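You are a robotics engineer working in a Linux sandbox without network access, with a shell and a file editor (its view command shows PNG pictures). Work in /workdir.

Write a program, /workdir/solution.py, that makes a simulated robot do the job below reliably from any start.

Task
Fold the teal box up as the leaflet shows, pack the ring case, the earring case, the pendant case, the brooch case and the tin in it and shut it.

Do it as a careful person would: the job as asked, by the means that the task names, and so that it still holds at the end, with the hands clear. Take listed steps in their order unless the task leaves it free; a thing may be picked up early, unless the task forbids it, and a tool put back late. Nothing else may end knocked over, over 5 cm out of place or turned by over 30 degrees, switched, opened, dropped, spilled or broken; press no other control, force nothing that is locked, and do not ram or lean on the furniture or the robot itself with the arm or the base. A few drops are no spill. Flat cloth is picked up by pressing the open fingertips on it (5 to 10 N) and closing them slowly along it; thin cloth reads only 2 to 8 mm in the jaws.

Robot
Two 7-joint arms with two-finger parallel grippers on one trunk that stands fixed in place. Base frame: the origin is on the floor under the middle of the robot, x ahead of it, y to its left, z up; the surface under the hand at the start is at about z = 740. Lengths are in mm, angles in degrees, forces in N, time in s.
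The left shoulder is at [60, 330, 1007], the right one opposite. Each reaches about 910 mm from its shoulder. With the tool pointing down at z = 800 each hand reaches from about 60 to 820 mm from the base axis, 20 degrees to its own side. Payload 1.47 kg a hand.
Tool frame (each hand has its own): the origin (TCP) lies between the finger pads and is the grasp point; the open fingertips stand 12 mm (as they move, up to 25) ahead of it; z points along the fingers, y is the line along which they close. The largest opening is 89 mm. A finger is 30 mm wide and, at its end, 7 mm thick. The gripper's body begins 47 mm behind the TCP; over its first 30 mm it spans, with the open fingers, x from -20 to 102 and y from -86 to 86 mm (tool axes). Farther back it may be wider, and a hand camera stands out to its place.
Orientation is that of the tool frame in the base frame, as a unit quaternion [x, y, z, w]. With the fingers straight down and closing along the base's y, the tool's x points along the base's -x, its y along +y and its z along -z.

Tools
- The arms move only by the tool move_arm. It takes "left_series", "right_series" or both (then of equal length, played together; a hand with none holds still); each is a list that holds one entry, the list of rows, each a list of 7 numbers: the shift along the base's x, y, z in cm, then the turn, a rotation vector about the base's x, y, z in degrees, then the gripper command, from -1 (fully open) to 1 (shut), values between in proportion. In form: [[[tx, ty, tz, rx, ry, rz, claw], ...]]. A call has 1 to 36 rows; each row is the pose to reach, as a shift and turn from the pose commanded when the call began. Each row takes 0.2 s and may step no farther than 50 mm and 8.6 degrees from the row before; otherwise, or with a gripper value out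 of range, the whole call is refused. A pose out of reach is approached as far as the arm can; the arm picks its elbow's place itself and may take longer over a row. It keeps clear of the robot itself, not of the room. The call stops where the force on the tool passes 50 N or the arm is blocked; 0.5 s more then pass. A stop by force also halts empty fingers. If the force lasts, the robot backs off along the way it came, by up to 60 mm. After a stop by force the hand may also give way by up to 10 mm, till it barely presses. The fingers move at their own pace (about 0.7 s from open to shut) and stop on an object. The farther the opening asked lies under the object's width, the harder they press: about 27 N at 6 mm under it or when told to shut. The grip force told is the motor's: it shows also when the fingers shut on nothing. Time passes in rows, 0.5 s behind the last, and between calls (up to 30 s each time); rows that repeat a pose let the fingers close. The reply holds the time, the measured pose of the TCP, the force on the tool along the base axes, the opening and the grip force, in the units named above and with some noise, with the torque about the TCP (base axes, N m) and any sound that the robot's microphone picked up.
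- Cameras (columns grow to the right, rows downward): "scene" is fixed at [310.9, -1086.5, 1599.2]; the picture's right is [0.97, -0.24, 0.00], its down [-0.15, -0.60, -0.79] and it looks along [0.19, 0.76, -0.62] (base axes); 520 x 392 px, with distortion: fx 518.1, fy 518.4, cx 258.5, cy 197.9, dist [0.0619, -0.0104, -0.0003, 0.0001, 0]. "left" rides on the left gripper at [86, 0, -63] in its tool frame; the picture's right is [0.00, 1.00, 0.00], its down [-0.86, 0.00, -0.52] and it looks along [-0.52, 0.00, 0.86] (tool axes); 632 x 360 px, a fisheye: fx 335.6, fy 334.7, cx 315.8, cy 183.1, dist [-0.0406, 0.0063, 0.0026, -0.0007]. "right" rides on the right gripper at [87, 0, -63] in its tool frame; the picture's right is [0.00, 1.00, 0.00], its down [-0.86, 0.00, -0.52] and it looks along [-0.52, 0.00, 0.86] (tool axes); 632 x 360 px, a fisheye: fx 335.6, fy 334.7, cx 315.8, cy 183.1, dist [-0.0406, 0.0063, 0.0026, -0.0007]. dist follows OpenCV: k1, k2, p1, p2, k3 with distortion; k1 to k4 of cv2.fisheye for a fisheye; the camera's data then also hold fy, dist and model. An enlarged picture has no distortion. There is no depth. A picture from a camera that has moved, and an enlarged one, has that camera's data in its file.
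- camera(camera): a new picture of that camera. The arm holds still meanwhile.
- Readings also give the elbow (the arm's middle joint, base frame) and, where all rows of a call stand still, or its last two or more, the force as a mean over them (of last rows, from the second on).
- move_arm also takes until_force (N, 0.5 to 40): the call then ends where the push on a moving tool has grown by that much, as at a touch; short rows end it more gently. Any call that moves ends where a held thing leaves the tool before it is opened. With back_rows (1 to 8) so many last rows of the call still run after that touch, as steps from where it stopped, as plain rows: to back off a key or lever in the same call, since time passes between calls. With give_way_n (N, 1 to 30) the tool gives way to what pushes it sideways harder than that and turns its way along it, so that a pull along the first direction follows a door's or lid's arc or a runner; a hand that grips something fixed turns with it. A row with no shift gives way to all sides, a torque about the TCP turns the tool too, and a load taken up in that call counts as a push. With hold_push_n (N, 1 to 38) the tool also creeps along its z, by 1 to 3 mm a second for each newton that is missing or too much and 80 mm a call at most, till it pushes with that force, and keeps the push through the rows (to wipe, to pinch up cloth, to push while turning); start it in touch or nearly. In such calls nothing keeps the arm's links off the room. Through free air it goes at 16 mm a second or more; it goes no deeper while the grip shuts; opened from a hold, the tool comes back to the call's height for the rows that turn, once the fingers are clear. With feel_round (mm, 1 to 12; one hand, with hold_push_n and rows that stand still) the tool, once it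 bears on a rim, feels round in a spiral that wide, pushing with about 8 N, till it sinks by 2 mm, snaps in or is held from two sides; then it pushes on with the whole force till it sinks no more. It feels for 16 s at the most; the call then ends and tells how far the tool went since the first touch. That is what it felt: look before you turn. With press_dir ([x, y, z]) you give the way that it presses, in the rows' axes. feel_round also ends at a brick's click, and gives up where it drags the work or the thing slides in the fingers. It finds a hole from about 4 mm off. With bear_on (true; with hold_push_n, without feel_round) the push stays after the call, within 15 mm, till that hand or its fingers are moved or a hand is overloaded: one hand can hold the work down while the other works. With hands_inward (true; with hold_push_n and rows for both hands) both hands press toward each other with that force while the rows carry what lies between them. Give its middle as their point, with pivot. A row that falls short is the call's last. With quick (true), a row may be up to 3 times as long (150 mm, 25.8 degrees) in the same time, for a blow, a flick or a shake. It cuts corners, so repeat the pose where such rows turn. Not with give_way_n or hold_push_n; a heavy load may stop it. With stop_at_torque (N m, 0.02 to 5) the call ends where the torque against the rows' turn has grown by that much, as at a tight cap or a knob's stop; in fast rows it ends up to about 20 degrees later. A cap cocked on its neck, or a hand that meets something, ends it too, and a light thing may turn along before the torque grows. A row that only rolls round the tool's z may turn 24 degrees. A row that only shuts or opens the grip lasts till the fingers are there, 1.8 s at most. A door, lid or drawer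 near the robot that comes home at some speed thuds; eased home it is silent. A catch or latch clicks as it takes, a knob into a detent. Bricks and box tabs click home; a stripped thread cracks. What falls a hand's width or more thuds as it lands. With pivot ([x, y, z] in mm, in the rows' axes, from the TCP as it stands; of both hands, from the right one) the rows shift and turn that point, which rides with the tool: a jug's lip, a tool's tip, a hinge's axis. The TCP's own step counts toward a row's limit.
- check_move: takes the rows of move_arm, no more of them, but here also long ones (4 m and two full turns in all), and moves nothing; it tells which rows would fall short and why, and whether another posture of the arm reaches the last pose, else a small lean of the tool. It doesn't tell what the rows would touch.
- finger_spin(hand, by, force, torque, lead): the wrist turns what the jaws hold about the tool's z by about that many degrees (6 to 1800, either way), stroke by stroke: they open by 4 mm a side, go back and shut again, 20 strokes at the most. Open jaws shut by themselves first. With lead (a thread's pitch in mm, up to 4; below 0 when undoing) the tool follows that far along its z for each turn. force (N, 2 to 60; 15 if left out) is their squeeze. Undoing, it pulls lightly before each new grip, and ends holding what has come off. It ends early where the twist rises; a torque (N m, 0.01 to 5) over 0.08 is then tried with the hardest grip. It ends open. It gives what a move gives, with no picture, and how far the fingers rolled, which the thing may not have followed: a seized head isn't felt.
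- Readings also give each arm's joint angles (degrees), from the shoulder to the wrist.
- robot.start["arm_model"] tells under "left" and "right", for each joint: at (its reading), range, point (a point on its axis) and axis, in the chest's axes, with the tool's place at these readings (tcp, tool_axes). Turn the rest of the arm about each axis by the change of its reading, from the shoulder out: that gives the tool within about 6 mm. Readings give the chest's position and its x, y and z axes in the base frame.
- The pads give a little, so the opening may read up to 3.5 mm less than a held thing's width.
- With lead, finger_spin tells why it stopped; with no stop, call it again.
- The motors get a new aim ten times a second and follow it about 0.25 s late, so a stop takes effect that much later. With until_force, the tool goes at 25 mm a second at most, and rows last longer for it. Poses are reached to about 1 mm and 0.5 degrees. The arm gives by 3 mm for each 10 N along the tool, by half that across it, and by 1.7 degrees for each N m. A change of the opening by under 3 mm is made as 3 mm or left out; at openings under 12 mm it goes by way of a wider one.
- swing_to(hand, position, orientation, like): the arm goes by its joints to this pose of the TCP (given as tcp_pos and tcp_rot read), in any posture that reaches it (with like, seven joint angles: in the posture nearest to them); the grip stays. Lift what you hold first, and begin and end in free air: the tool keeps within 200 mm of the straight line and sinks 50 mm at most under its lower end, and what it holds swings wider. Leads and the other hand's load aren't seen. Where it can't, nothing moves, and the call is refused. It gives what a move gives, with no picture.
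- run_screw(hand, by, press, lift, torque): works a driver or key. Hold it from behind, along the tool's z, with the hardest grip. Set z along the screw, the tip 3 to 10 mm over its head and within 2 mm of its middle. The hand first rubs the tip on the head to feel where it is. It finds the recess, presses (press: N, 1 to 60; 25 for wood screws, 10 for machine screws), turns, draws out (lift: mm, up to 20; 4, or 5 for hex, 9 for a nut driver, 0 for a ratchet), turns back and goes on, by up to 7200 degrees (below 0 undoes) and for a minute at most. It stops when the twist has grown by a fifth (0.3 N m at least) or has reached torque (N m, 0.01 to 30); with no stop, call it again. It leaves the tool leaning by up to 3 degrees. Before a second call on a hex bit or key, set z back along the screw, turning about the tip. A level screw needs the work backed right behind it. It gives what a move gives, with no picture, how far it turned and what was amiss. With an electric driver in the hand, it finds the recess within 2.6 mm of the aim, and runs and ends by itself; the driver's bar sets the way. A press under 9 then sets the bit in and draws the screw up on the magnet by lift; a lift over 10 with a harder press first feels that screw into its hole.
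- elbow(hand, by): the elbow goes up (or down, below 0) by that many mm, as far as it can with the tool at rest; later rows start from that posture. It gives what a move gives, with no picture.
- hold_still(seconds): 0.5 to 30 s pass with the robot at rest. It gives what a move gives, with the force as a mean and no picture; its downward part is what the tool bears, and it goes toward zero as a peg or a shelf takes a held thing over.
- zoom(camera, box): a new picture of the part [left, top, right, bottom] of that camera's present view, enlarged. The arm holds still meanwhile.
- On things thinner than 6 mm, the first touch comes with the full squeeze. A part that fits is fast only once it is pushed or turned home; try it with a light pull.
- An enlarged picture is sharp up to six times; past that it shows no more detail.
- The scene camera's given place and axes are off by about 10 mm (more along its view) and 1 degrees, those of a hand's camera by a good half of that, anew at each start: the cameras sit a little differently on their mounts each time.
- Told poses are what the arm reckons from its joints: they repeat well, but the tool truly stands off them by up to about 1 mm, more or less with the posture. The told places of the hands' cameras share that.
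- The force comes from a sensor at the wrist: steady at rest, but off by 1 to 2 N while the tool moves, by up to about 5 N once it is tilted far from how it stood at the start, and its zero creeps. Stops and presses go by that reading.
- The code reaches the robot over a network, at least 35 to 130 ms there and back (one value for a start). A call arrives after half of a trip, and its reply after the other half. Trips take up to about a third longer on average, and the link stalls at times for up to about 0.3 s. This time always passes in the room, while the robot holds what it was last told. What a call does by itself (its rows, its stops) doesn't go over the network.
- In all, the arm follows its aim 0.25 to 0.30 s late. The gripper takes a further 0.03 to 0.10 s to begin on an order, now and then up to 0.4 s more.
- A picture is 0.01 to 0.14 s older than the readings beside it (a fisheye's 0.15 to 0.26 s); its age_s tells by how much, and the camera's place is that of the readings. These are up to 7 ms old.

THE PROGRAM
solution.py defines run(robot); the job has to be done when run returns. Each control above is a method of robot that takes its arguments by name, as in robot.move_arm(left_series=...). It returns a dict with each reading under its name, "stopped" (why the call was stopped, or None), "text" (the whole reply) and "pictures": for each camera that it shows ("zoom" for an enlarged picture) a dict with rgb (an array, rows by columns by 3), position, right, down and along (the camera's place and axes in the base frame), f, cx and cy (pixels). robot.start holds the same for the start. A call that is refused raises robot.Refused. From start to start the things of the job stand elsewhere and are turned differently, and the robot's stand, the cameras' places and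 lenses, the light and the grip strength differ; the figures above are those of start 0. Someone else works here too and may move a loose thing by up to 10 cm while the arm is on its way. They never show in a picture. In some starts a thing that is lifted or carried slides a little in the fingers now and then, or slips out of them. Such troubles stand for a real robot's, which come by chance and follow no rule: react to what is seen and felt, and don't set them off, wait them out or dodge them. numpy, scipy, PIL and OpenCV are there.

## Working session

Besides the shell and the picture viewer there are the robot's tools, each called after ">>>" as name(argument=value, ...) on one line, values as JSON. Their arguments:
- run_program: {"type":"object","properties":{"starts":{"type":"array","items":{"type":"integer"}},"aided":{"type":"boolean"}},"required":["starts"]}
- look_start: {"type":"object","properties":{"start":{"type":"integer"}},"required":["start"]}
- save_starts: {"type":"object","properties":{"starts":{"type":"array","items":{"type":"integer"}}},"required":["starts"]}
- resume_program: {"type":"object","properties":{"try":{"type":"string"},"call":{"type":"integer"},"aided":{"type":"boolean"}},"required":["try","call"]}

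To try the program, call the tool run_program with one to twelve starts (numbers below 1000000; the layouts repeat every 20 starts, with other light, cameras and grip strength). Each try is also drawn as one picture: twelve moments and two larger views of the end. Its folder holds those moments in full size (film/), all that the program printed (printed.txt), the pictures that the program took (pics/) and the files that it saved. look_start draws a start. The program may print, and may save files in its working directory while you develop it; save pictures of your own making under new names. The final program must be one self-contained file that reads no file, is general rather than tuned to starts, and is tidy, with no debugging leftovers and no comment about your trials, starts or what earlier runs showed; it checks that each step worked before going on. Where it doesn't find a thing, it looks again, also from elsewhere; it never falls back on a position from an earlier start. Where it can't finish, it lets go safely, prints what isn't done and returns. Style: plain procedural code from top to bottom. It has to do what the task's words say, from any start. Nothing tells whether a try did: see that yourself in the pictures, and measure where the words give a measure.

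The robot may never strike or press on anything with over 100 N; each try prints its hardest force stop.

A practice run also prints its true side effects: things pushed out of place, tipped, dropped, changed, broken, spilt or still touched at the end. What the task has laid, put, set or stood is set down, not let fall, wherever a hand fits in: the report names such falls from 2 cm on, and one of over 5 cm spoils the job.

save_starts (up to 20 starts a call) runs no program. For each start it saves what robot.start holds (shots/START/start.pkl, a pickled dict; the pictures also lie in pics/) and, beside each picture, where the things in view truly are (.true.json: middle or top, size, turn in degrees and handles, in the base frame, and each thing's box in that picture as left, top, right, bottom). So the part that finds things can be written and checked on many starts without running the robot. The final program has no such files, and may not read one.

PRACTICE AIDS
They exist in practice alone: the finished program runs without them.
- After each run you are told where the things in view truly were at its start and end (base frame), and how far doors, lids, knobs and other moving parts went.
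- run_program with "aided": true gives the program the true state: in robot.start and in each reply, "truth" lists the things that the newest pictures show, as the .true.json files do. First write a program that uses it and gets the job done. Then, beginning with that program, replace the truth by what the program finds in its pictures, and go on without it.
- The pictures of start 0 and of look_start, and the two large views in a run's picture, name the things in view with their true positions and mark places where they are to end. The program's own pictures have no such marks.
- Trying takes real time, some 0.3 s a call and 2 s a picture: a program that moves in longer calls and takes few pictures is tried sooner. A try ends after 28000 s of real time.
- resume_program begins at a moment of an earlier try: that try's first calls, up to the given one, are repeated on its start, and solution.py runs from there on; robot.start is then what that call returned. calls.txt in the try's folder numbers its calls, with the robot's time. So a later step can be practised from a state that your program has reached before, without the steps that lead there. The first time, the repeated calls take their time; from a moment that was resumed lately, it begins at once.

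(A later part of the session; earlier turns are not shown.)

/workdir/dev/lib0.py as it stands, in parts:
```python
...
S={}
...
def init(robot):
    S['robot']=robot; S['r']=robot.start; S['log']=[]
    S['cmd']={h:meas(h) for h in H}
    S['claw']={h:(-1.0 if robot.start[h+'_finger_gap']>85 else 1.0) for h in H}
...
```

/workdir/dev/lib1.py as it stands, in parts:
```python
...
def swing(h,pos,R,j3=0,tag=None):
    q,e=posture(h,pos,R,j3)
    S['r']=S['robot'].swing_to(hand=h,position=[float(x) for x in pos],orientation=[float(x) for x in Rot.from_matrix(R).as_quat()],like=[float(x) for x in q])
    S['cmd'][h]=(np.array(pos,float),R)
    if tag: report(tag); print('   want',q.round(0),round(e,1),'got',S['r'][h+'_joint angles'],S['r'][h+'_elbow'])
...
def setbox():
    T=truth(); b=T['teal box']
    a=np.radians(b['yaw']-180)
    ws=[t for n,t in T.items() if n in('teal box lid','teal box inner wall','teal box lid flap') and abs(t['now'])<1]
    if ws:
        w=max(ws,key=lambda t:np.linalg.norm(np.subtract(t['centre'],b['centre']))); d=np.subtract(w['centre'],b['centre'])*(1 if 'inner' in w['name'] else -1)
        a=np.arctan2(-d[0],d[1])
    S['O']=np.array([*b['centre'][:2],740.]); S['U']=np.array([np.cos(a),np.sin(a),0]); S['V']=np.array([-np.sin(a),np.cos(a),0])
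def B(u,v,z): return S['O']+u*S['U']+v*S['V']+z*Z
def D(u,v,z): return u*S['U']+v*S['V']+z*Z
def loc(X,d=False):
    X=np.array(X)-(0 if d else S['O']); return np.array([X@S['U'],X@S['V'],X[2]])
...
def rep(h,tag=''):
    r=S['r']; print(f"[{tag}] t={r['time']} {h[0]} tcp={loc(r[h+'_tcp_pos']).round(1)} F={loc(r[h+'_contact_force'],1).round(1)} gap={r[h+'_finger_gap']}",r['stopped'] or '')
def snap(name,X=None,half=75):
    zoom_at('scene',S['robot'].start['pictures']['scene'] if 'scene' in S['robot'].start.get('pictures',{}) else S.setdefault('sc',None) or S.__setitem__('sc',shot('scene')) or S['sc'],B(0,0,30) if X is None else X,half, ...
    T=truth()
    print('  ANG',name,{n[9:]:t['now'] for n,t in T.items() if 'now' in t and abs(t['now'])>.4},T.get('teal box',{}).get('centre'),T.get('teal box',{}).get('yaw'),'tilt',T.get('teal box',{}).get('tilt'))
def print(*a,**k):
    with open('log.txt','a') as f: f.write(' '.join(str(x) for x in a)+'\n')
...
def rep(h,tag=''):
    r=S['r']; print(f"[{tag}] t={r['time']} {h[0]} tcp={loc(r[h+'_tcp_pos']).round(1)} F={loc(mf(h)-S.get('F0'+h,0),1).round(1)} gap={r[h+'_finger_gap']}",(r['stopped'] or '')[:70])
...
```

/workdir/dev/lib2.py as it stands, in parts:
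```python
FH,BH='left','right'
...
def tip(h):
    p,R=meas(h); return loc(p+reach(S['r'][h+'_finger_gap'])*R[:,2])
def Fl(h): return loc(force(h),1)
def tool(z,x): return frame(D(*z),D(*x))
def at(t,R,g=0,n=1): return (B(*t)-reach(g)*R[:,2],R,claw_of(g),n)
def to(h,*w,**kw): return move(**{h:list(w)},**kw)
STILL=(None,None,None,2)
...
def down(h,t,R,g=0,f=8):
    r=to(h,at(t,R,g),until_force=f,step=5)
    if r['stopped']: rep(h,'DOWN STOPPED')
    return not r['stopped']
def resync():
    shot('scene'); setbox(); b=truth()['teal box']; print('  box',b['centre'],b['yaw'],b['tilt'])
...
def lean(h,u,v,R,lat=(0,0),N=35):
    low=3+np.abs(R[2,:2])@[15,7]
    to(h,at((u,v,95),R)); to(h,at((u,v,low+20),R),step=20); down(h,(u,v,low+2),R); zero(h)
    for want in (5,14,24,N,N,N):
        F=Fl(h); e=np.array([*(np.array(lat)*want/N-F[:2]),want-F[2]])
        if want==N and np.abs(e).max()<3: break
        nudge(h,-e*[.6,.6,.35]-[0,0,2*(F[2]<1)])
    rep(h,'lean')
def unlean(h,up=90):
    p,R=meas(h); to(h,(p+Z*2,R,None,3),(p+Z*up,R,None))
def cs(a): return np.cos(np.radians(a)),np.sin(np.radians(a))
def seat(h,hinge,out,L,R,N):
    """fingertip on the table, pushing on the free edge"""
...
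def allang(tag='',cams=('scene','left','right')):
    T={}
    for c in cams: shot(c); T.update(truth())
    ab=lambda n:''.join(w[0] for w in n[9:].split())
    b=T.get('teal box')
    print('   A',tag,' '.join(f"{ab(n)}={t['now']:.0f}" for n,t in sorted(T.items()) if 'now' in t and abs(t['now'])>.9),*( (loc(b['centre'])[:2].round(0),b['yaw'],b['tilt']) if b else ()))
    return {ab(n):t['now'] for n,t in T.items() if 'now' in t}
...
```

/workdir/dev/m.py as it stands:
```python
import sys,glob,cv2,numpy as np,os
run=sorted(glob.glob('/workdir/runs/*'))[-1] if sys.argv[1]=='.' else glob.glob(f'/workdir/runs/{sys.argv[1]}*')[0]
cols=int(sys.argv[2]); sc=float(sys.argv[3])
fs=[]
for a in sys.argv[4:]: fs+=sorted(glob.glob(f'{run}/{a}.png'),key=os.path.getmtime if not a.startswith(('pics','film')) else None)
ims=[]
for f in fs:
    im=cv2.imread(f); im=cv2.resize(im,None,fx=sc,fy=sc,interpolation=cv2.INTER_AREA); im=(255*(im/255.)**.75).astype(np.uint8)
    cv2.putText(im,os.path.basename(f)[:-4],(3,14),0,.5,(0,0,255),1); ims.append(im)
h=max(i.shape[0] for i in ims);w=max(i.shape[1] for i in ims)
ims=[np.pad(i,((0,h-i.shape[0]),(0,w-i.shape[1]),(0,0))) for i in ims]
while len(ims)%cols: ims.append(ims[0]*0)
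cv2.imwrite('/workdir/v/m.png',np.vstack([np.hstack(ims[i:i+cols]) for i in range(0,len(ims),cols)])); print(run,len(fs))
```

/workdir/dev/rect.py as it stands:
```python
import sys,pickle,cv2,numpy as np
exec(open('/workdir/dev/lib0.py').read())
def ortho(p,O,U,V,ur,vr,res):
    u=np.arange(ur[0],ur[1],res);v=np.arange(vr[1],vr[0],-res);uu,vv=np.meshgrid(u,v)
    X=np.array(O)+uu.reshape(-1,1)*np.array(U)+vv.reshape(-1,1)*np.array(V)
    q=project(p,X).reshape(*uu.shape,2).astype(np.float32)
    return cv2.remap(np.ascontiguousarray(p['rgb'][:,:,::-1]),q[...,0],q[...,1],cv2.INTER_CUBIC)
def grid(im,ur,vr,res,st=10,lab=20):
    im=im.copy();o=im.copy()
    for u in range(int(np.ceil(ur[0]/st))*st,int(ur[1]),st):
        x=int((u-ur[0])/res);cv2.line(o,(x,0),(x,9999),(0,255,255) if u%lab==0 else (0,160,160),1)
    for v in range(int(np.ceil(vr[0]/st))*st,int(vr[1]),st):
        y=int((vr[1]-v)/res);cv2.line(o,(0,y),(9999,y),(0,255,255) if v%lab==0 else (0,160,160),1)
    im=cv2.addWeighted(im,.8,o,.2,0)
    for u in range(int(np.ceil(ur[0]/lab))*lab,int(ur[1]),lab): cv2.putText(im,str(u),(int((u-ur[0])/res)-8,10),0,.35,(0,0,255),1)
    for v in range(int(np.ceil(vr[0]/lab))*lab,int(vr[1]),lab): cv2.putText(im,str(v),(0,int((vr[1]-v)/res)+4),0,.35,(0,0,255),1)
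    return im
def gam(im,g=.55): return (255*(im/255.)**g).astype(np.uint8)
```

View /workdir/v/leaf.png

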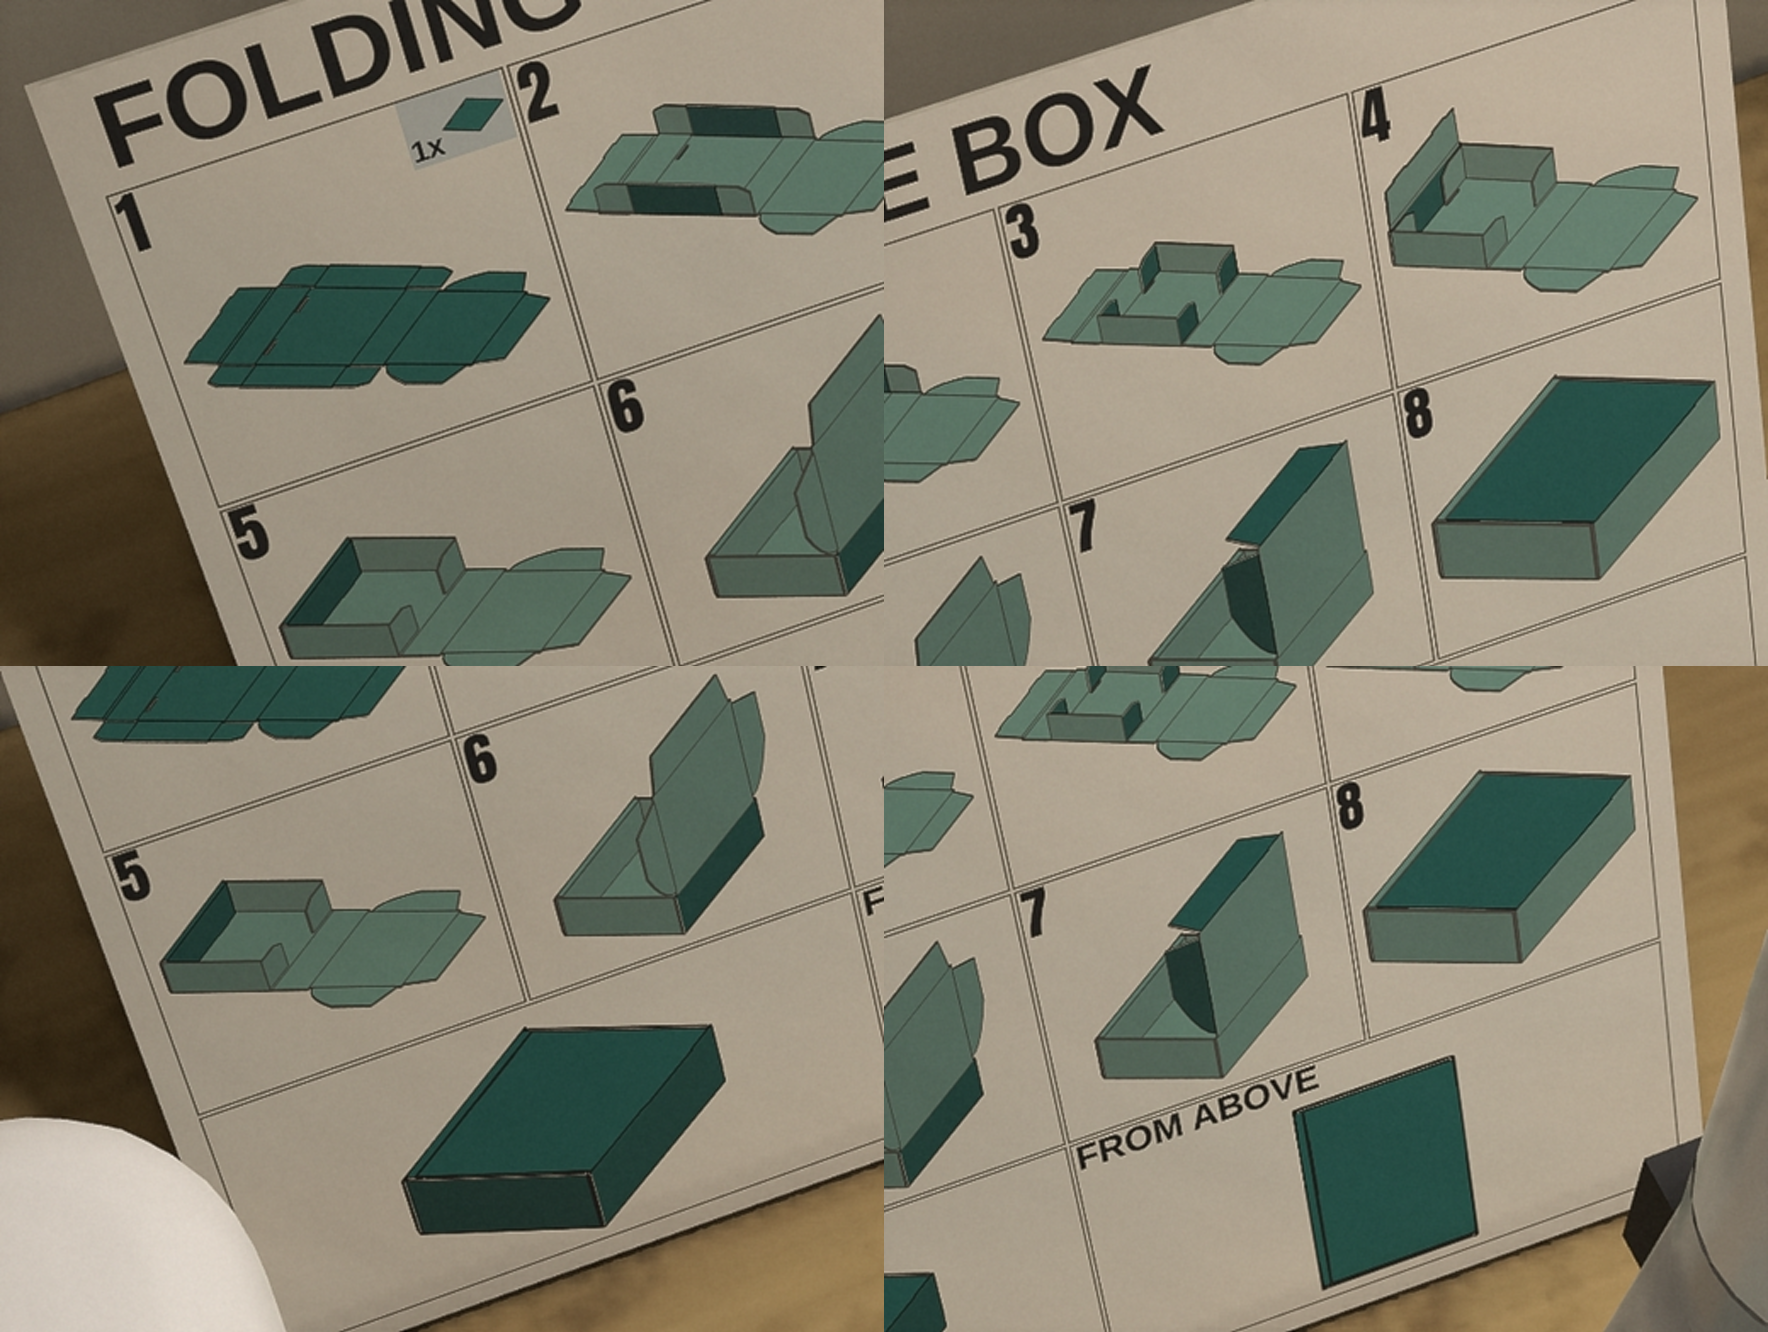

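```bash
cd /workdir; tail -3 runs/021*/calls.txt | cut -c1-200
cat > dev/e17.py <<'E'
def lidpt(b,l,s,n=0):
    """(v,z) of a point s along the lid, n behind it"""
    return np.array([-81.5,1.5])+58.1*np.array([-cs(b)[0],cs(b)[1]])+s*np.array([-cs(b+l)[0],cs(b+l)[1]])-n*np.array([cs(b+l)[1],cs(b+l)[0]])
def run(robot):
    init(robot); setbox(); resync()
    RF=tool((0,-.3,-1),(0,1,0)); RB=tool((0,.3,-1),(0,-1,0))
    lean(FH,0,20,tool((0,-.2,-1),(0,1,0)),lat=(5,0)); resync()
    h=BH; su=sv=-1; R=tool((0,.3,-1),(0,-1,0))
    P=lambda u,v,z=14:at((su*u,sv*(78.3+v),z),R)
    to(h,P(172,45,120),P(172,45,70)); down(h,(-172,-123.3,14),R)
    to(h,*[P(*p) for p in ((140,52),(108,60),(95,60),(84,54),(74,45),(66,33),(62,15),(66,-8),(72,-26))],STILL,step=10)
    to(h,P(64,0),P(60,30),P(56,50),P(56,50,100),step=12); allang('ear')
    unlean(FH); lean(FH,0,0,tool((0,-.2,-1),(0,1,0)),lat=(0,-7)); resync()
    R=tool((0,.05,-1),(-1,0,0)); out=np.array([0,-1.,0])
    swing(h,B(0,-300,160),R,0)
    hinge=np.array([0,-292.7,1.5]); to(h,at(hinge+out*62+Z*80,R))
    seat(h,hinge,out,50,R,6); allang('seat')
    c=tip(h); p0=S['cmd'][h][0]; e0=lidpt(0,0,203)
    for b,l,f in ((3,2,1),(7,5,1),(12,9,2),(20,13,3),(30,16,3),(40,20,4)):
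        e=lidpt(b,l,153)+50*np.array([-cs(b+l+f)[0],cs(b+l+f)[1]])
        to(h,(p0+D(0,*(e-e0)),None,None,3),STILL); rep(h,f'{b} {l}'); allang()
    snap('a',B(0,-120,60),90)
E
cat dev/lib0.py dev/lib1.py dev/lib2.py dev/lib3.py dev/e17.py > solution.py
```

```text
364 375.8 s camera
365 375.9 s zoom
366 376.0 s camera
```

>>> resume_program(try="021_start0", call=366, aided=true)

```text
start 0: the program ran to its end; ended at 462 s after 80 calls; force stops 0; side effects: order box is still touched; picture: runs/022_start0/film.png
truly, at the start (base frame, mm): teal box middle [536.0, 15.0, 741.0], turned 177.0 degrees; ring case middle [496.0, 320.0, 756.0], turned 15.0 degrees; teal box inside top [536.0, 14.0, 743.0], turned 177.0 degrees; earring case middle [749.0, 296.0, 753.0], turned 25.0 degrees; pendant case middle [498.0, 411.0, 753.0], turned 91.0 degrees; brooch case middle [573.0, -449.0, 754.0], turned -118.0 degrees; tin middle [664.0, -342.0, 752.0], turned 113.0 degrees; teal box inner wall middle [544.0, 190.0, 741.0], turned to -0.0 degrees (shut 90.0, open 0.0); teal box wall top middle [542.0, 158.0, 741.0], turned to -0.0 degrees (shut 90.0, open 0.0); teal box right front ear middle [410.0, 129.0, 741.0], turned to -0.0 degrees (shut 90.0, open 0.0); teal box front wall middle [541.0, 126.0, 741.0], turned to -0.0 degrees (shut 90.0, open 0.0); teal box right lid wing middle [407.0, -199.0, 741.0], turned to 0.0 degrees (shut 90.0, open 0.0); teal box right back ear middle [401.0, -86.0, 741.0], turned to 0.0 degrees (shut 90.0, open 0.0); teal box lid middle [526.0, -201.0, 741.0], turned to 0.0 degrees (shut 90.0, open 0.0); teal box back wall middle [531.0, -95.0, 741.0], turned to -0.0 degrees (shut 90.0, open 0.0); teal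 box left front ear middle [671.0, 117.0, 741.0], turned to -0.0 degrees (shut 90.0, open 0.0)
truly, at the end (base frame, mm): teal box middle [527.0, 21.0, 741.0], turned -177.0 degrees; ring case middle [496.0, 320.0, 756.0], turned 15.0 degrees; teal box inside top [527.0, 20.0, 743.0], turned -177.0 degrees; earring case middle [749.0, 296.0, 753.0], turned 25.0 degrees; pendant case middle [498.0, 411.0, 753.0], turned 91.0 degrees; brooch case middle [573.0, -449.0, 754.0], turned -118.0 degrees; tin middle [664.0, -342.0, 752.0], turned 113.0 degrees; teal box inner wall middle [523.0, 96.0, 771.0], turned to 91.3 degrees (shut 90.0, open 0.0); teal box front wall middle [523.0, 103.0, 771.0], turned to 89.5 degrees (shut 90.0, open 0.0); teal box wall top middle [523.0, 100.0, 800.0], turned to 88.0 degrees (shut 90.0, open 0.0); teal box right side middle [425.0, 17.0, 771.0], turned to 89.2 degrees (shut 90.0, open 0.0); teal box right front ear middle [451.0, 96.0, 771.0], turned to 89.6 degrees (shut 90.0, open 0.0); teal box left side middle [628.0, 26.0, 771.0], turned to 89.1 degrees (shut 90.0, open 0.0); teal box right back ear middle [457.0, -66.0, 771.0], turned to 77.7 degrees (shut 90.0, open 0.0); teal box left back ear middle [604.0, -60.0, 771.0], turned to 77.9 degrees (shut 90.0, open 0.0); teal box back wall middle [532.0, -89.0, 741.0], turned to 0.0 degrees (shut 90.0, open 0.0)
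truly, parts that move: teal box inner wall turns from 90 (shut) to 0 (open) degrees: -0 at the start, -0 to 109.3 on the way, 91.3 at the end; teal box wall top turns from 90 (shut) to 0 (open) degrees: -0 at the start, -0 to 88.1 on the way, 88 at the end; teal box right front ear turns from 90 (shut) to 0 (open) degrees: -0 at the start, -0 to 90.1 on the way, 89.6 at the end; teal box front wall turns from 90 (shut) to 0 (open) degrees: -0 at the start, -0 to 90.4 on the way, 89.5 at the end; teal box right lid wing turns from 90 (shut) to 0 (open) degrees: 0 at the start, 0 to 0.1 on the way, 0.1 at the end; teal box right back ear turns from 90 (shut) to 0 (open) degrees: 0 at the start, -39 to 150.3 on the way, 77.7 at the end; teal box lid turns from 90 (shut) to 0 (open) degrees: 0 at the start, 0 to 0.1 on the way, -0 at the end; teal box back wall turns from 90 (shut) to 0 (open) degrees: -0 at the start, -0.2 to -0 on the way, 0 at the end
```

```bash
cd /workdir; dev/L
```

```text
  box [527.0, 21.0, 742.0] -177.0 0
[lean] t=389.0 l tcp=[-1.  25.2 29.5] F=[ 3.7  0.9 32. ] gap=0.0 
  box [527.0, 21.0, 741.0] -177.0 0
   A ear fw=90 iw=91 lbe=78 lfe=90 ls=89 rbe=78 rfe=90 rs=89 wt=88 [0. 0.] -177.0 0
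[lean] t=418.3 l tcp=[-0.5  5.7 29.7] F=[-2.  -5.3 30.8] gap=0.0 
  box [526.0, 21.0, 741.0] -177.0 0
[seat] t=450.3 r tcp=[  -0.4 -325.1   27.1] F=[ 0.2 -1.2  2.2] gap=0.0 
   A seat fw=90 iw=91 lbe=78 lfe=90 ls=89 rbe=78 rfe=90 rs=89 wt=88 [0. 0.] -177.0 0
[3 2] t=452.2 r tcp=[  -0.3 -324.2   47.8] F=[-0.1  0.1 -0.1] gap=0.0 
   A  fw=90 iw=91 lbe=78 lfe=90 ls=89 rbe=78 rs=89 wt=88 [ 1. -0.] -177.0 0
[7 5] t=454.1 r tcp=[  -0.5 -319.7   76.5] F=[-0.2  0.1  0. ] gap=0.0 
   A  fw=90 iw=91 lbe=78 lfe=90 ls=89 rbe=78 rs=89 wt=88 [ 1. -0.] -177.0 0
[12 9] t=456.0 r tcp=[  -0.3 -310.1  112.5] F=[-0.2  0.1  0.1] gap=0.0 
   A  fw=90 iw=91 lbe=78 lfe=90 ls=89 rbe=78 rs=89 wt=88 [ 1. -0.] -177.0 0
[20 13] t=457.9 r tcp=[  -0.1 -287.1  159.4] F=[-0.2  0.2  0.1] gap=0.0 
   A  fw=90 iw=91 lbe=78 lfe=90 ls=89 rbe=78 rfe=90 rs=89 wt=88 [ 1. -0.] -177.0 0
[30 16] t=459.7 r tcp=[  -0.1 -253.2  203.3] F=[-0.1  0.2  0.2] gap=0.0 
   A  fw=90 iw=91 lbe=78 lfe=90 ls=89 rbe=78 rfe=90 rs=89 wt=88 [ 1. -0.] -177.0 0
[40 20] t=461.6 r tcp=[  -0.3 -207.   240.9] F=[-0.1  0.3  0.2] gap=0.0 
   A  fw=90 iw=91 lbe=78 lfe=90 ls=89 rbe=78 rfe=90 rs=89 wt=88 [ 1. -0.] -177.0 0
  ANG a {'inner wall': 91.3, 'front wall': 89.5, 'wall top': 88.0, 'right side': 89.2, 'right front ear': 89.6, 'left side': 89.1, 'right back ear': 77.7, 'left back ear': 77.9} [527.0, 21.0, 741.0] -177.0 tilt 0
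```

```bash
cd /workdir; sed -n '405,450p' runs/022*/calls.txt | cut -c1-250; ls runs/022*/ runs/022*/film; grep seat runs/016*/log.txt; python3 dev/m.py . 2 1 a
```

```text
405 435.6 s move_arm
406 436.8 s move_arm
407 438.0 s move_arm
408 439.3 s move_arm
409 440.5 s move_arm
410 441.7 s move_arm
411 443.0 s move_arm
412 444.2 s move_arm
413 445.4 s move_arm
414 446.6 s move_arm
415 447.9 s move_arm
416 449.1 s move_arm
417 450.3 s move_arm
418 450.4 s camera
419 450.5 s camera
420 450.6 s camera
421 452.2 s move_arm
422 452.3 s camera
423 452.4 s camera
424 452.5 s camera
425 454.1 s move_arm
426 454.2 s camera
427 454.3 s camera
428 454.4 s camera
429 456.0 s move_arm
430 456.1 s camera
431 456.1 s camera
432 456.2 s camera
433 457.9 s move_arm
434 457.9 s camera
435 458.0 s camera
436 458.1 s camera
437 459.7 s move_arm
438 459.8 s camera
439 459.9 s camera
440 460.0 s camera
441 461.6 s move_arm
442 461.7 s camera
443 461.8 s camera
444 461.9 s camera
445 461.9 s camera
446 462.0 s zoom
runs/022_start0/:
a.pkl
a.png
calls.txt
film
film.png
log.txt
pics
printed.txt
solution.py

runs/022_start0/film:
00_338s.png
01_356s.png
02_376s.png
03_389s.png
04_418s.png
05_440s.png
06_452s.png
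07_454s.png
08_458s.png
09_460s.png
10_462s.png
11_462s.png
[seat] t=42.7 l tcp=[161.3  38.8  25.1] F=[12.9  0.7  0.5] gap=0.0 
[seat] t=56.5 l tcp=[168.6  35.2  26.6] F=[ 9.3 -1.5  1.9] gap=0.0 
[seat] t=104.1 r tcp=[-163.7  -35.3   24.3] F=[-12.7  -1.6   6.4] gap=0.0 
[seat] t=117.4 r tcp=[-169.9  -35.1   24.4] F=[-6.2 -0.5  3.2] gap=0.0 
[seat] t=250.1 l tcp=[  0.6 208.3  24.8] F=[-0.2 15.5  2.8] gap=0.0 
[seat] t=264.4 l tcp=[  0.6 211.1  24.8] F=[0.  7.2 2.2] gap=0.0 
/workdir/runs/022_start0 1
```

View /workdir/runs/022_start0/film.png

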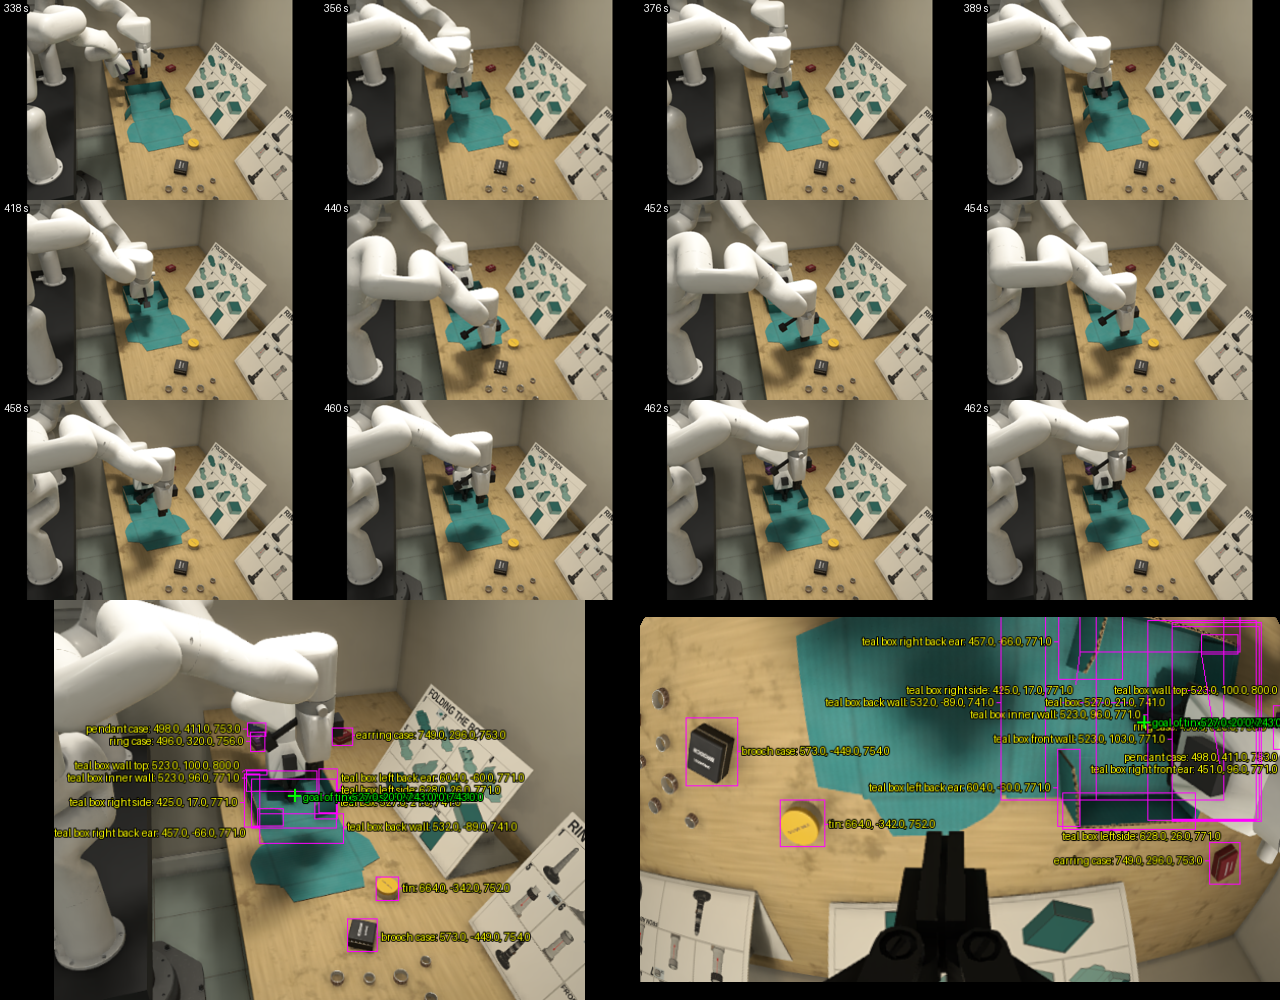

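```bash
cd /workdir; ls runs/022*/pics | tail -30 | tr '\n' ' '; sed -n '392,406p' runs/022*/calls.txt; cat runs/022*/pics/$(ls runs/022*/pics | grep right.json | tail -1) | head -c 900
```

```text
478_right.json 478_right.png 480_scene.json 480_scene.png 481_left.json 481_left.png 482_right.json 482_right.png 484_scene.json 484_scene.png 485_left.json 485_left.png 486_right.json 486_right.png 488_scene.json 488_scene.png 489_left.json 489_left.png 490_right.json 490_right.png 492_scene.json 492_scene.png 493_left.json 493_left.png 494_right.json 494_right.png 495_scene.json 495_scene.png 496_zoom.json 496_zoom.png 392 413.4 s move_arm
393 414.6 s move_arm
394 415.9 s move_arm
395 417.1 s move_arm
396 418.3 s move_arm
397 418.4 s camera
398 424.4 s swing_to
399 426.2 s move_arm
400 428.6 s move_arm
401 429.9 s move_arm
402 431.1 s move_arm
403 432.3 s move_arm
404 434.4 s move_arm
405 435.6 s move_arm
406 436.8 s move_arm
{"position": [449.3, -192.5, 1043.4], "right": [-0.0437, 0.9979, 0.0479], "down": [0.8564, 0.0127, 0.5161], "along": [0.5144, 0.0636, -0.8551], "f": 335.6, "cx": 315.8, "cy": 183.1, "fy": 334.7, "dist": [-0.0406, 0.0063, 0.0026, -0.0007], "model": "fisheye", "age_s": 0.234}
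```

```bash
cd /workdir; cat > /tmp/o.py <<'E'
import json,sys
exec(open('/workdir/dev/rect.py').read())
def load(f):
    p=json.load(open(f+'.json')); p={k:(np.array(v) if isinstance(v,list) else v) for k,v in p.items()}; p['rgb']=cv2.imread(f+'.png')[:,:,::-1]; return p
a=np.radians(3);U=[np.cos(a),np.sin(a),0];V=[-np.sin(a),np.cos(a),0]
ims=[]
import glob
fs=sorted(glob.glob('/workdir/runs/022_start0/pics/*right.png'))
for f in (fs[-7],fs[-6],fs[-1]):
    p=load(f[:-4]); ims.append(gam(grid(ortho(p,[526,21,743],U,V,(-170,60),(-380,-200),.5),(-170,60),(-380,-200),.5),.8))
cv2.imwrite('/workdir/v/m.png',np.hstack(ims))
E
python3 /tmp/o.py
```

```text
(no output)
```

View /workdir/v/m.png

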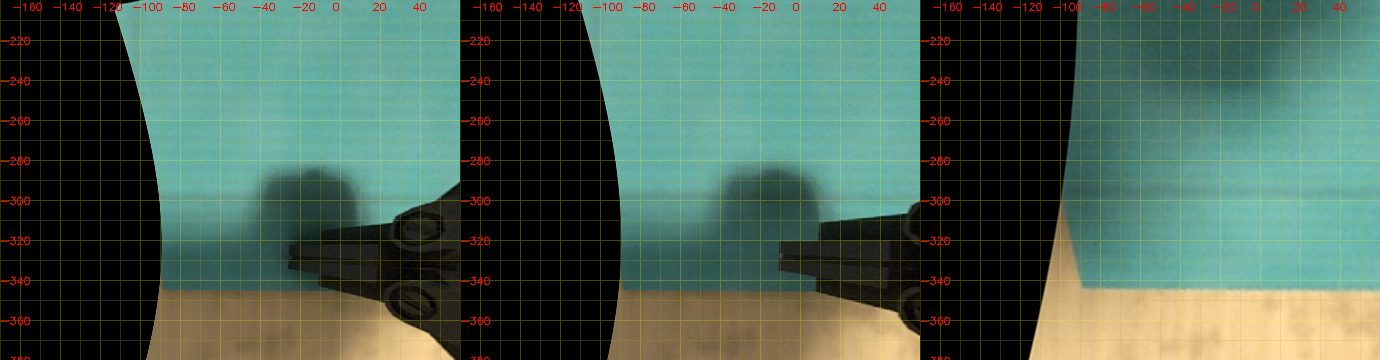

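```bash
cd /workdir; python3 - <<'E'
s=open('dev/e17.py').read()
a=s.index("    RF=tool"); b=s.index("    R=tool((0,.05,-1),(-1,0,0))")
s=s[:a]+"    h=BH\n"+s[b:]
s=s.replace("tool((0,.05,-1),(-1,0,0))","tool((0,-.07,-1),(-1,0,0))").replace("    swing(h,B(0,-300,160),R,0)\n","")
open('dev/e17.py','w').write(s)
E
cat dev/lib0.py dev/lib1.py dev/lib2.py dev/lib3.py dev/e17.py > solution.py
```

```text
(no output)
```

>>> resume_program(try="022_start0", call=398, aided=true)

```text
start 0: the program ran to its end; ended at 450 s after 41 calls; force stops 0; side effects: order box is still touched; picture: runs/023_start0/film.png
truly, at the start (base frame, mm): teal box middle [536.0, 15.0, 741.0], turned 177.0 degrees; ring case middle [496.0, 320.0, 756.0], turned 15.0 degrees; teal box inside top [536.0, 14.0, 743.0], turned 177.0 degrees; earring case middle [749.0, 296.0, 753.0], turned 25.0 degrees; pendant case middle [498.0, 411.0, 753.0], turned 91.0 degrees; brooch case middle [573.0, -449.0, 754.0], turned -118.0 degrees; tin middle [664.0, -342.0, 752.0], turned 113.0 degrees; teal box inner wall middle [544.0, 190.0, 741.0], turned to -0.0 degrees (shut 90.0, open 0.0); teal box wall top middle [542.0, 158.0, 741.0], turned to -0.0 degrees (shut 90.0, open 0.0); teal box right front ear middle [410.0, 129.0, 741.0], turned to -0.0 degrees (shut 90.0, open 0.0); teal box front wall middle [541.0, 126.0, 741.0], turned to -0.0 degrees (shut 90.0, open 0.0); teal box right lid wing middle [407.0, -199.0, 741.0], turned to 0.0 degrees (shut 90.0, open 0.0); teal box right back ear middle [401.0, -86.0, 741.0], turned to 0.0 degrees (shut 90.0, open 0.0); teal box lid middle [526.0, -201.0, 741.0], turned to 0.0 degrees (shut 90.0, open 0.0); teal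 box back wall middle [531.0, -95.0, 741.0], turned to -0.0 degrees (shut 90.0, open 0.0); teal box left front ear middle [671.0, 117.0, 741.0], turned to -0.0 degrees (shut 90.0, open 0.0)
truly, at the end (base frame, mm): teal box middle [526.0, 21.0, 741.0], turned -177.0 degrees; ring case middle [496.0, 320.0, 756.0], turned 15.0 degrees; teal box inside top [526.0, 20.0, 743.0], turned -177.0 degrees; earring case middle [749.0, 296.0, 753.0], turned 25.0 degrees; pendant case middle [498.0, 411.0, 753.0], turned 91.0 degrees; brooch case middle [573.0, -449.0, 754.0], turned -118.0 degrees; tin middle [664.0, -342.0, 752.0], turned 113.0 degrees; teal box inner wall middle [523.0, 96.0, 771.0], turned to 91.3 degrees (shut 90.0, open 0.0); teal box front wall middle [523.0, 103.0, 771.0], turned to 89.5 degrees (shut 90.0, open 0.0); teal box wall top middle [523.0, 100.0, 800.0], turned to 88.0 degrees (shut 90.0, open 0.0); teal box right side middle [425.0, 17.0, 771.0], turned to 89.2 degrees (shut 90.0, open 0.0); teal box right front ear middle [451.0, 97.0, 771.0], turned to 89.6 degrees (shut 90.0, open 0.0); teal box left side middle [628.0, 26.0, 771.0], turned to 89.2 degrees (shut 90.0, open 0.0); teal box right back ear middle [457.0, -66.0, 771.0], turned to 77.7 degrees (shut 90.0, open 0.0); teal box left back ear middle [603.0, -60.0, 771.0], turned to 77.9 degrees (shut 90.0, open 0.0); teal box back wall middle [531.0, -89.0, 741.0], turned to -0.0 degrees (shut 90.0, open 0.0)
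truly, parts that move: teal box inner wall turns from 90 (shut) to 0 (open) degrees: -0 at the start, -0 to 91.3 on the way, 91.3 at the end; teal box wall top turns from 90 (shut) to 0 (open) degrees: -0 at the start, -0 to 88.1 on the way, 88 at the end; teal box right front ear turns from 90 (shut) to 0 (open) degrees: -0 at the start, -0 to 89.6 on the way, 89.6 at the end; teal box front wall turns from 90 (shut) to 0 (open) degrees: -0 at the start, -0 to 89.5 on the way, 89.5 at the end; teal box right lid wing turns from 90 (shut) to 0 (open) degrees: 0 at the start, 0 to 0.1 on the way, 0.1 at the end; teal box right back ear turns from 90 (shut) to 0 (open) degrees: 0 at the start, -39 to 150.3 on the way, 77.7 at the end; teal box lid turns from 90 (shut) to 0 (open) degrees: 0 at the start, 0 to 22.4 on the way, 22.4 at the end; teal box back wall turns from 90 (shut) to 0 (open) degrees: -0 at the start, -0.2 to 12.1 on the way, -0 at the end
```

```bash
cd /workdir; dev/L
```

```text
  box [526.0, 21.0, 741.0] -177.0 0
[seat] t=438.2 r tcp=[  -0.1 -346.3   24.2] F=[ 0.8 -6.2  2.1] gap=0.0 
   A seat fw=90 iw=91 lbe=78 ls=89 rbe=78 rfe=90 rs=89 wt=88 [0. 0.] -177.0 0
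[3 2] t=440.1 r tcp=[  -0.6 -345.3   44.6] F=[ 1.4 -6.1  0.1] gap=0.0 
   A  bw=2 fw=90 iw=91 lbe=78 ls=89 l=3 rbe=78 rs=89 wt=88 [0. 0.] -177.0 0
[7 5] t=441.9 r tcp=[  -0.7 -341.    73.6] F=[ 1.3 -5.5  0.6] gap=0.0 
   A  bw=5 fw=90 iw=91 lbe=78 ls=89 l=7 lf=2 rbe=78 rs=89 wt=88 [0. 0.] -177.0 0
[12 9] t=443.8 r tcp=[  -0.9 -330.3  109.8] F=[ 0.1 -4.9  1. ] gap=0.0 
   A  bw=9 fw=90 iw=91 lbe=78 lfe=90 ls=89 l=12 lf=4 rbe=78 rs=89 wt=88 [0. 0.] -177.0 0
[20 13] t=445.7 r tcp=[  -1.1 -306.4  154.9] F=[-0.3 -3.   1. ] gap=0.0 
   A  bw=12 fw=90 iw=91 lbe=78 lfe=90 ls=89 lf=5 rbe=78 rs=89 wt=88 [0. 0.] -177.0 0
[30 16] t=447.6 r tcp=[  -0.3 -270.9  200.6] F=[-0.1  0.2 -0.1] gap=0.0 
   A  fw=90 iw=91 lbe=78 lfe=90 ls=89 rbe=78 rfe=90 rs=89 wt=88 [0. 0.] -177.0 0
[40 20] t=449.5 r tcp=[  -0.8 -225.1  238.7] F=[-0.2  0.2 -0.1] gap=0.0 
   A  fw=90 iw=91 lbe=78 lfe=90 ls=89 rbe=78 rfe=90 rs=89 wt=88 [0. 0.] -177.0 0
  ANG a {'inner wall': 91.3, 'front wall': 89.5, 'wall top': 88.0, 'right side': 89.2, 'right front ear': 89.6, 'left side': 89.2, 'right back ear': 77.7, 'left back ear': 77.9} [526.0, 21.0, 741.0] -177.0 tilt 0
```

```bash
cd /workdir; cat > dev/e18.py <<'E'
def run(robot):
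    init(robot); setbox(); resync(); h=BH
    Rt=lambda t:tool((0,cs(t)[1],-cs(t)[0]),(0,-1,0))
    R=Rt(-4); out=np.array([0,-1.,0])
    hinge=np.array([0,-292.7,1.5]); to(h,at(hinge+out*70+Z*80,R))
    seat(h,hinge,out,58,R,5); allang('seat')
    c=loc(S['cmd'][h][0]+25*R[:,2]-15*R[:,0]); print(c)
    for dv,z,t in ((1,20,0),(6,50,10),(17,85,22),(36,115,32),(65,140,35),(105,160,35),(150,165,35),(190,150,35),(220,115,35),(240,80,35),(252,70,35),(258,70,35),(264,70,35)):
        R=Rt(t); to(h,at(c+[0,dv,z]+15*loc(R[:,0],1),R,0,3),STILL); rep(h,f'{dv} {z}'); A=allang(cams=('scene','right'))
        if dv in (36,105,190,252): snap(f'a{dv}',B(0,-150,90),75)
        if np.linalg.norm(Fl(h))>22: break
    to(h,at((0,-150,75),R,0,6),at((0,-230,75),R,0,6),at((0,-330,110),R,0,6),STILL); allang('rest'); snap('b',B(0,-150,90),75)
E
cat dev/lib0.py dev/lib1.py dev/lib2.py dev/lib3.py dev/e18.py > solution.py
```

```text
(no output)
```

>>> resume_program(try="022_start0", call=398, aided=true)

```text
start 0: the program ran to its end; ended at 473 s after 77 calls; force stops 0; side effects: order box is still touched; picture: runs/024_start0/film.png
truly, at the start (base frame, mm): teal box middle [536.0, 15.0, 741.0], turned 177.0 degrees; ring case middle [496.0, 320.0, 756.0], turned 15.0 degrees; teal box inside top [536.0, 14.0, 743.0], turned 177.0 degrees; earring case middle [749.0, 296.0, 753.0], turned 25.0 degrees; pendant case middle [498.0, 411.0, 753.0], turned 91.0 degrees; brooch case middle [573.0, -449.0, 754.0], turned -118.0 degrees; tin middle [664.0, -342.0, 752.0], turned 113.0 degrees; teal box inner wall middle [544.0, 190.0, 741.0], turned to -0.0 degrees (shut 90.0, open 0.0); teal box wall top middle [542.0, 158.0, 741.0], turned to -0.0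 degrees (shut 90.0, open 0.0); teal box right front ear middle [410.0, 129.0, 741.0], turned to -0.0 degrees (shut 90.0, open 0.0); teal box front wall middle [541.0, 126.0, 741.0], turned to -0.0 degrees (shut 90.0, open 0.0); teal box right lid wing middle [407.0, -199.0, 741.0], turned to 0.0 degrees (shut 90.0, open 0.0); teal box right back ear middle [401.0, -86.0, 741.0], turned to 0.0 degrees (shut 90.0, open 0.0); teal box lid middle [526.0, -201.0, 741.0], turned to 0.0 degrees (shut 90.0, open 0.0); teal box back wall middle [531.0, -95.0, 741.0], turned to -0.0 degrees (shut 90.0, open 0.0); teal box left front ear middle [671.0, 117.0, 741.0], turned to -0.0 degrees (shut 90.0, open 0.0)
truly, at the end (base frame, mm): teal box middle [527.0, 21.0, 741.0], turned -177.0 degrees; ring case middle [496.0, 320.0, 756.0], turned 15.0 degrees; teal box inside top [527.0, 20.0, 743.0], turned -177.0 degrees; earring case middle [749.0, 296.0, 753.0], turned 25.0 degrees; pendant case middle [498.0, 411.0, 753.0], turned 91.0 degrees; brooch case middle [573.0, -449.0, 754.0], turned -118.0 degrees; tin middle [664.0, -342.0, 752.0], turned 113.0 degrees; teal box lid flap middle [541.0, -295.0, 742.0], turned to 0.0 degrees (shut 90.0, open 0.0); teal box inner wall middle [523.0, 96.0, 771.0], turned to 91.3 degrees (shut 90.0, open 0.0); teal box lid middle [537.0, -195.0, 741.0], turned to -0.0 degrees (shut 90.0, open 0.0); teal box front wall middle [523.0, 103.0, 771.0], turned to 89.5 degrees (shut 90.0, open 0.0); teal box wall top middle [523.0, 100.0, 800.0], turned to 88.0 degrees (shut 90.0, open 0.0); teal box right side middle [425.0, 17.0, 771.0], turned to 89.2 degrees (shut 90.0, open 0.0); teal box right front ear middle [451.0, 96.0, 771.0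], turned to 89.6 degrees (shut 90.0, open 0.0); teal box left side middle [628.0, 26.0, 771.0], turned to 89.1 degrees (shut 90.0, open 0.0); teal box right back ear middle [457.0, -66.0, 771.0], turned to 77.7 degrees (shut 90.0, open 0.0)
truly, parts that move: teal box inner wall turns from 90 (shut) to 0 (open) degrees: -0 at the start, -0 to 91.3 on the way, 91.3 at the end; teal box wall top turns from 90 (shut) to 0 (open) degrees: -0 at the start, -0 to 88 on the way, 88 at the end; teal box right front ear turns from 90 (shut) to 0 (open) degrees: -0 at the start, -0 to 89.6 on the way, 89.6 at the end; teal box front wall turns from 90 (shut) to 0 (open) degrees: -0 at the start, -0 to 89.5 on the way, 89.5 at the end; teal box right lid wing turns from 90 (shut) to 0 (open) degrees: 0 at the start, 0 to 0 on the way, 0 at the end; teal box right back ear turns from 90 (shut) to 0 (open) degrees: 0 at the start, 0 to 77.7 on the way, 77.7 at the end; teal box lid turns from 90 (shut) to 0 (open) degrees: 0 at the start, 0 to 0 on the way, -0 at the end; teal box back wall turns from 90 (shut) to 0 (open) degrees: -0 at the start, -0 to -0 on the way, 0 at the end
```

```bash
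cd /workdir; dev/L | sed 's/fw=90 iw=91 //' | grep -v ANG; python3 dev/m.py . 3 .7 'a*' b
```

```text
  box [526.0, 21.0, 741.0] -177.0 0
   TXT right hand out of reach, approached as far as the arm can: row 7 (row 7: joint 7 at its end (1 is at the shoulder); short by 4.0 mm and 5.0 degrees)
   RESYNC right [-1.  30.7 28.1] [0.5, 0.3, 0.3]
[seat] t=458.1 r tcp=[   0.4 -294.6   38.5] F=[-0.1 -0.1  0. ] gap=0.0 
   A seat lfe=90 ls=89 rbe=78 rfe=90 rs=89 wt=88 [ 1. -0.] -177.0 0
[   0.48904272 -281.84352634   12.80205164]
   RESYNC right [ -0.7   1.6 -17. ] [0.3, 0.1, 0.2]
   TXT right hand out of reach, approached as far as the arm can: row 1 (row 1: joint 7 at its end (1 is at the shoulder); short by 1.0 mm and 3.0 degrees)
[1 20] t=459.2 r tcp=[  -0.1 -294.2   40.1] F=[-0.1 -0.2  0. ] gap=0.0 
   A  ls=89 rbe=78 rfe=90 rs=89 wt=88 [ 1. -0.] -177.0 0
   RESYNC right [ -0.6   0.8 -44.1] [0.3, 0.1, 0.1]
   TXT right hand out of reach, approached as far as the arm can: row 1 (row 1: joint 7 at its end (1 is at the shoulder); short by 6.0 mm and 6.0 degrees)
[6 50] t=460.2 r tcp=[  -0.1 -294.    40.1] F=[-0.1 -0.2 -0.1] gap=0.0 
   A  ls=89 rbe=78 rfe=90 rs=89 wt=88 [ 1. -0.] -177.0 0
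   RESYNC right [ -0.3  -6.1 -74.6] [0.4, 0.1, 0.1]
   TXT right hand out of reach, approached as far as the arm can: row 1 (row 1: joint 7 at its end (1 is at the shoulder); short by 11.0 mm and 7.0 degrees)
[17 85] t=461.2 r tcp=[  -0.1 -293.9   40.1] F=[-0.  -0.2 -0.1] gap=0.0 
   A  ls=89 rbe=78 rfe=90 rs=89 wt=88 [ 1. -0.] -177.0 0
   RESYNC right [   0.5  -22.5 -100.4] [0.4, 0.2, 0.0]
   TXT right hand out of reach, approached as far as the arm can: row 1 (row 1: joint 7 at its end (1 is at the shoulder); short by 13.0 mm and 7.0 degrees)
[36 115] t=462.2 r tcp=[  -0.1 -293.9   40.1] F=[-0.  -0.1 -0.2] gap=0.0 
   A  ls=89 rbe=78 rfe=90 rs=89 wt=88 [ 1. -0.] -177.0 0
   RESYNC right [   1.8  -50.8 -124. ] [0.3, 0.2, 0.2]
   TXT right hand out of reach, approached as far as the arm can: row 1 (row 1: joint 7 at its end (1 is at the shoulder); short by 17.0 mm and 7.0 degrees)
[65 140] t=463.4 r tcp=[  -0.1 -293.9   40.1] F=[-0.1 -0.1  0. ] gap=0.0 
   A  ls=89 rbe=78 rfe=90 rs=89 wt=88 [ 1. -0.] -177.0 0
   RESYNC right [   3.7  -90.8 -144. ] [0.4, 0.2, 0.1]
   TXT right hand out of reach, approached as far as the arm can: row 1 (row 1: joint 7 at its end (1 is at the shoulder); short by 21.0 mm and 7.0 degrees)
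[105 160] t=464.4 r tcp=[  -0.1 -293.9   40.1] F=[-0.  -0.1 -0.1] gap=0.0 
   A  ls=89 rbe=78 rfe=90 rs=89 wt=88 [ 1. -0.] -177.0 0
   RESYNC right [   5.9 -134.7 -148.7] [0.3, 0.2, 0.1]
   TXT right hand out of reach, approached as far as the arm can: row 1 (row 1: joint 7 at its end (1 is at the shoulder); short by 24.0 mm and 7.0 degrees)
[150 165] t=465.5 r tcp=[   0.1 -292.9   40.4] F=[-0.1 -0.1 -0.1] gap=0.0 
   A  ls=89 rbe=78 rfe=90 rs=89 wt=88 [ 1. -0.] -177.0 0
   RESYNC right [   7.3 -173.6 -132.2] [0.3, 0.3, 0.1]
   TXT right hand out of reach, approached as far as the arm can: row 1 (row 1: joint 7 at its end (1 is at the shoulder); short by 26.0 mm and 7.0 degrees)
[190 150] t=466.5 r tcp=[  -0.4 -291.8   41.9] F=[-0.1  0.  -0.1] gap=0.0 
   A  ls=89 rbe=78 rfe=90 rs=89 wt=88 [ 1. -0.] -177.0 0
   RESYNC right [   8.5 -202.4  -96.9] [0.3, 0.3, 0.1]
   TXT right hand out of reach, approached as far as the arm can: row 1 (row 1: joint 7 at its end (1 is at the shoulder); short by 27.0 mm and 7.0 degrees)
[220 115] t=467.6 r tcp=[  -0.5 -290.7   42.2] F=[-0.1  0.  -0.1] gap=0.0 
   A  ls=89 rbe=78 rfe=90 rs=89 wt=88 [ 1. -0.] -177.0 0
   RESYNC right [   7.6 -215.2  -60.4] [0.4, 0.2, 0.1]
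   TXT right hand out of reach, approached as far as the arm can: row 1 (row 1: joint 7 at its end (1 is at the shoulder); short by 21.0 mm and 6.0 degrees)
[240 80] t=468.6 r tcp=[  -2.1 -283.4   43.7] F=[-0.  -0.1 -0.1] gap=0.0 
   A  ls=89 rbe=78 rfe=90 rs=89 wt=88 [ 1. -0.] -177.0 0
   RESYNC right [   8.3 -223.6  -50.2] [0.3, 0.3, 0.2]
   TXT right hand out of reach, approached as far as the arm can: row 1 (row 1: joint 7 at its end (1 is at the shoulder); short by 26.0 mm and 6.0 degrees)
[252 70] t=469.6 r tcp=[  -1.8 -279.8   43.9] F=[-0.1  0.   0. ] gap=0.0 
   A  ls=89 rbe=78 rfe=90 rs=89 wt=88 [ 1. -0.] -177.0 0
   RESYNC right [   6.9 -219.   -47.6] [0.3, 0.2, 0.3]
   TXT right hand out of reach, approached as far as the arm can: row 1 (row 1: joint 7 at its end (1 is at the shoulder); short by 18.0 mm and 5.0 degrees)
[258 70] t=470.7 r tcp=[  -2.9 -269.2   46.5] F=[-0.1 -0.1  0.1] gap=0.0 
   A  ls=89 rbe=78 rfe=90 rs=89 wt=88 [ 1. -0.] -177.0 0
   RESYNC right [   6.9 -224.   -46.8] [0.2, 0.2, 0.1]
   TXT right hand out of reach, approached as far as the arm can: row 1 (row 1: joint 7 at its end (1 is at the shoulder); short by 28.0 mm and 6.0 degrees)
[264 70] t=471.7 r tcp=[  -3.2 -268.1   47.3] F=[-0.2 -0.  -0.1] gap=0.0 
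   A  ls=89 rbe=78 rfe=90 rs=89 wt=88 [ 1. -0.] -177.0 0
   RESYNC right [ -6.8  75.6 -82.7] [0.2, 0.0, 0.1]
   TXT right hand out of reach, approached as far as the arm can: row 1 (row 1: joint 7 at its end (1 is at the shoulder); short by 14.0 mm and 6.0 degrees)
   A rest ls=89 rbe=78 rfe=90 rs=89 wt=88 [ 1. -0.] -177.0 0
/workdir/runs/024_start0 5
```

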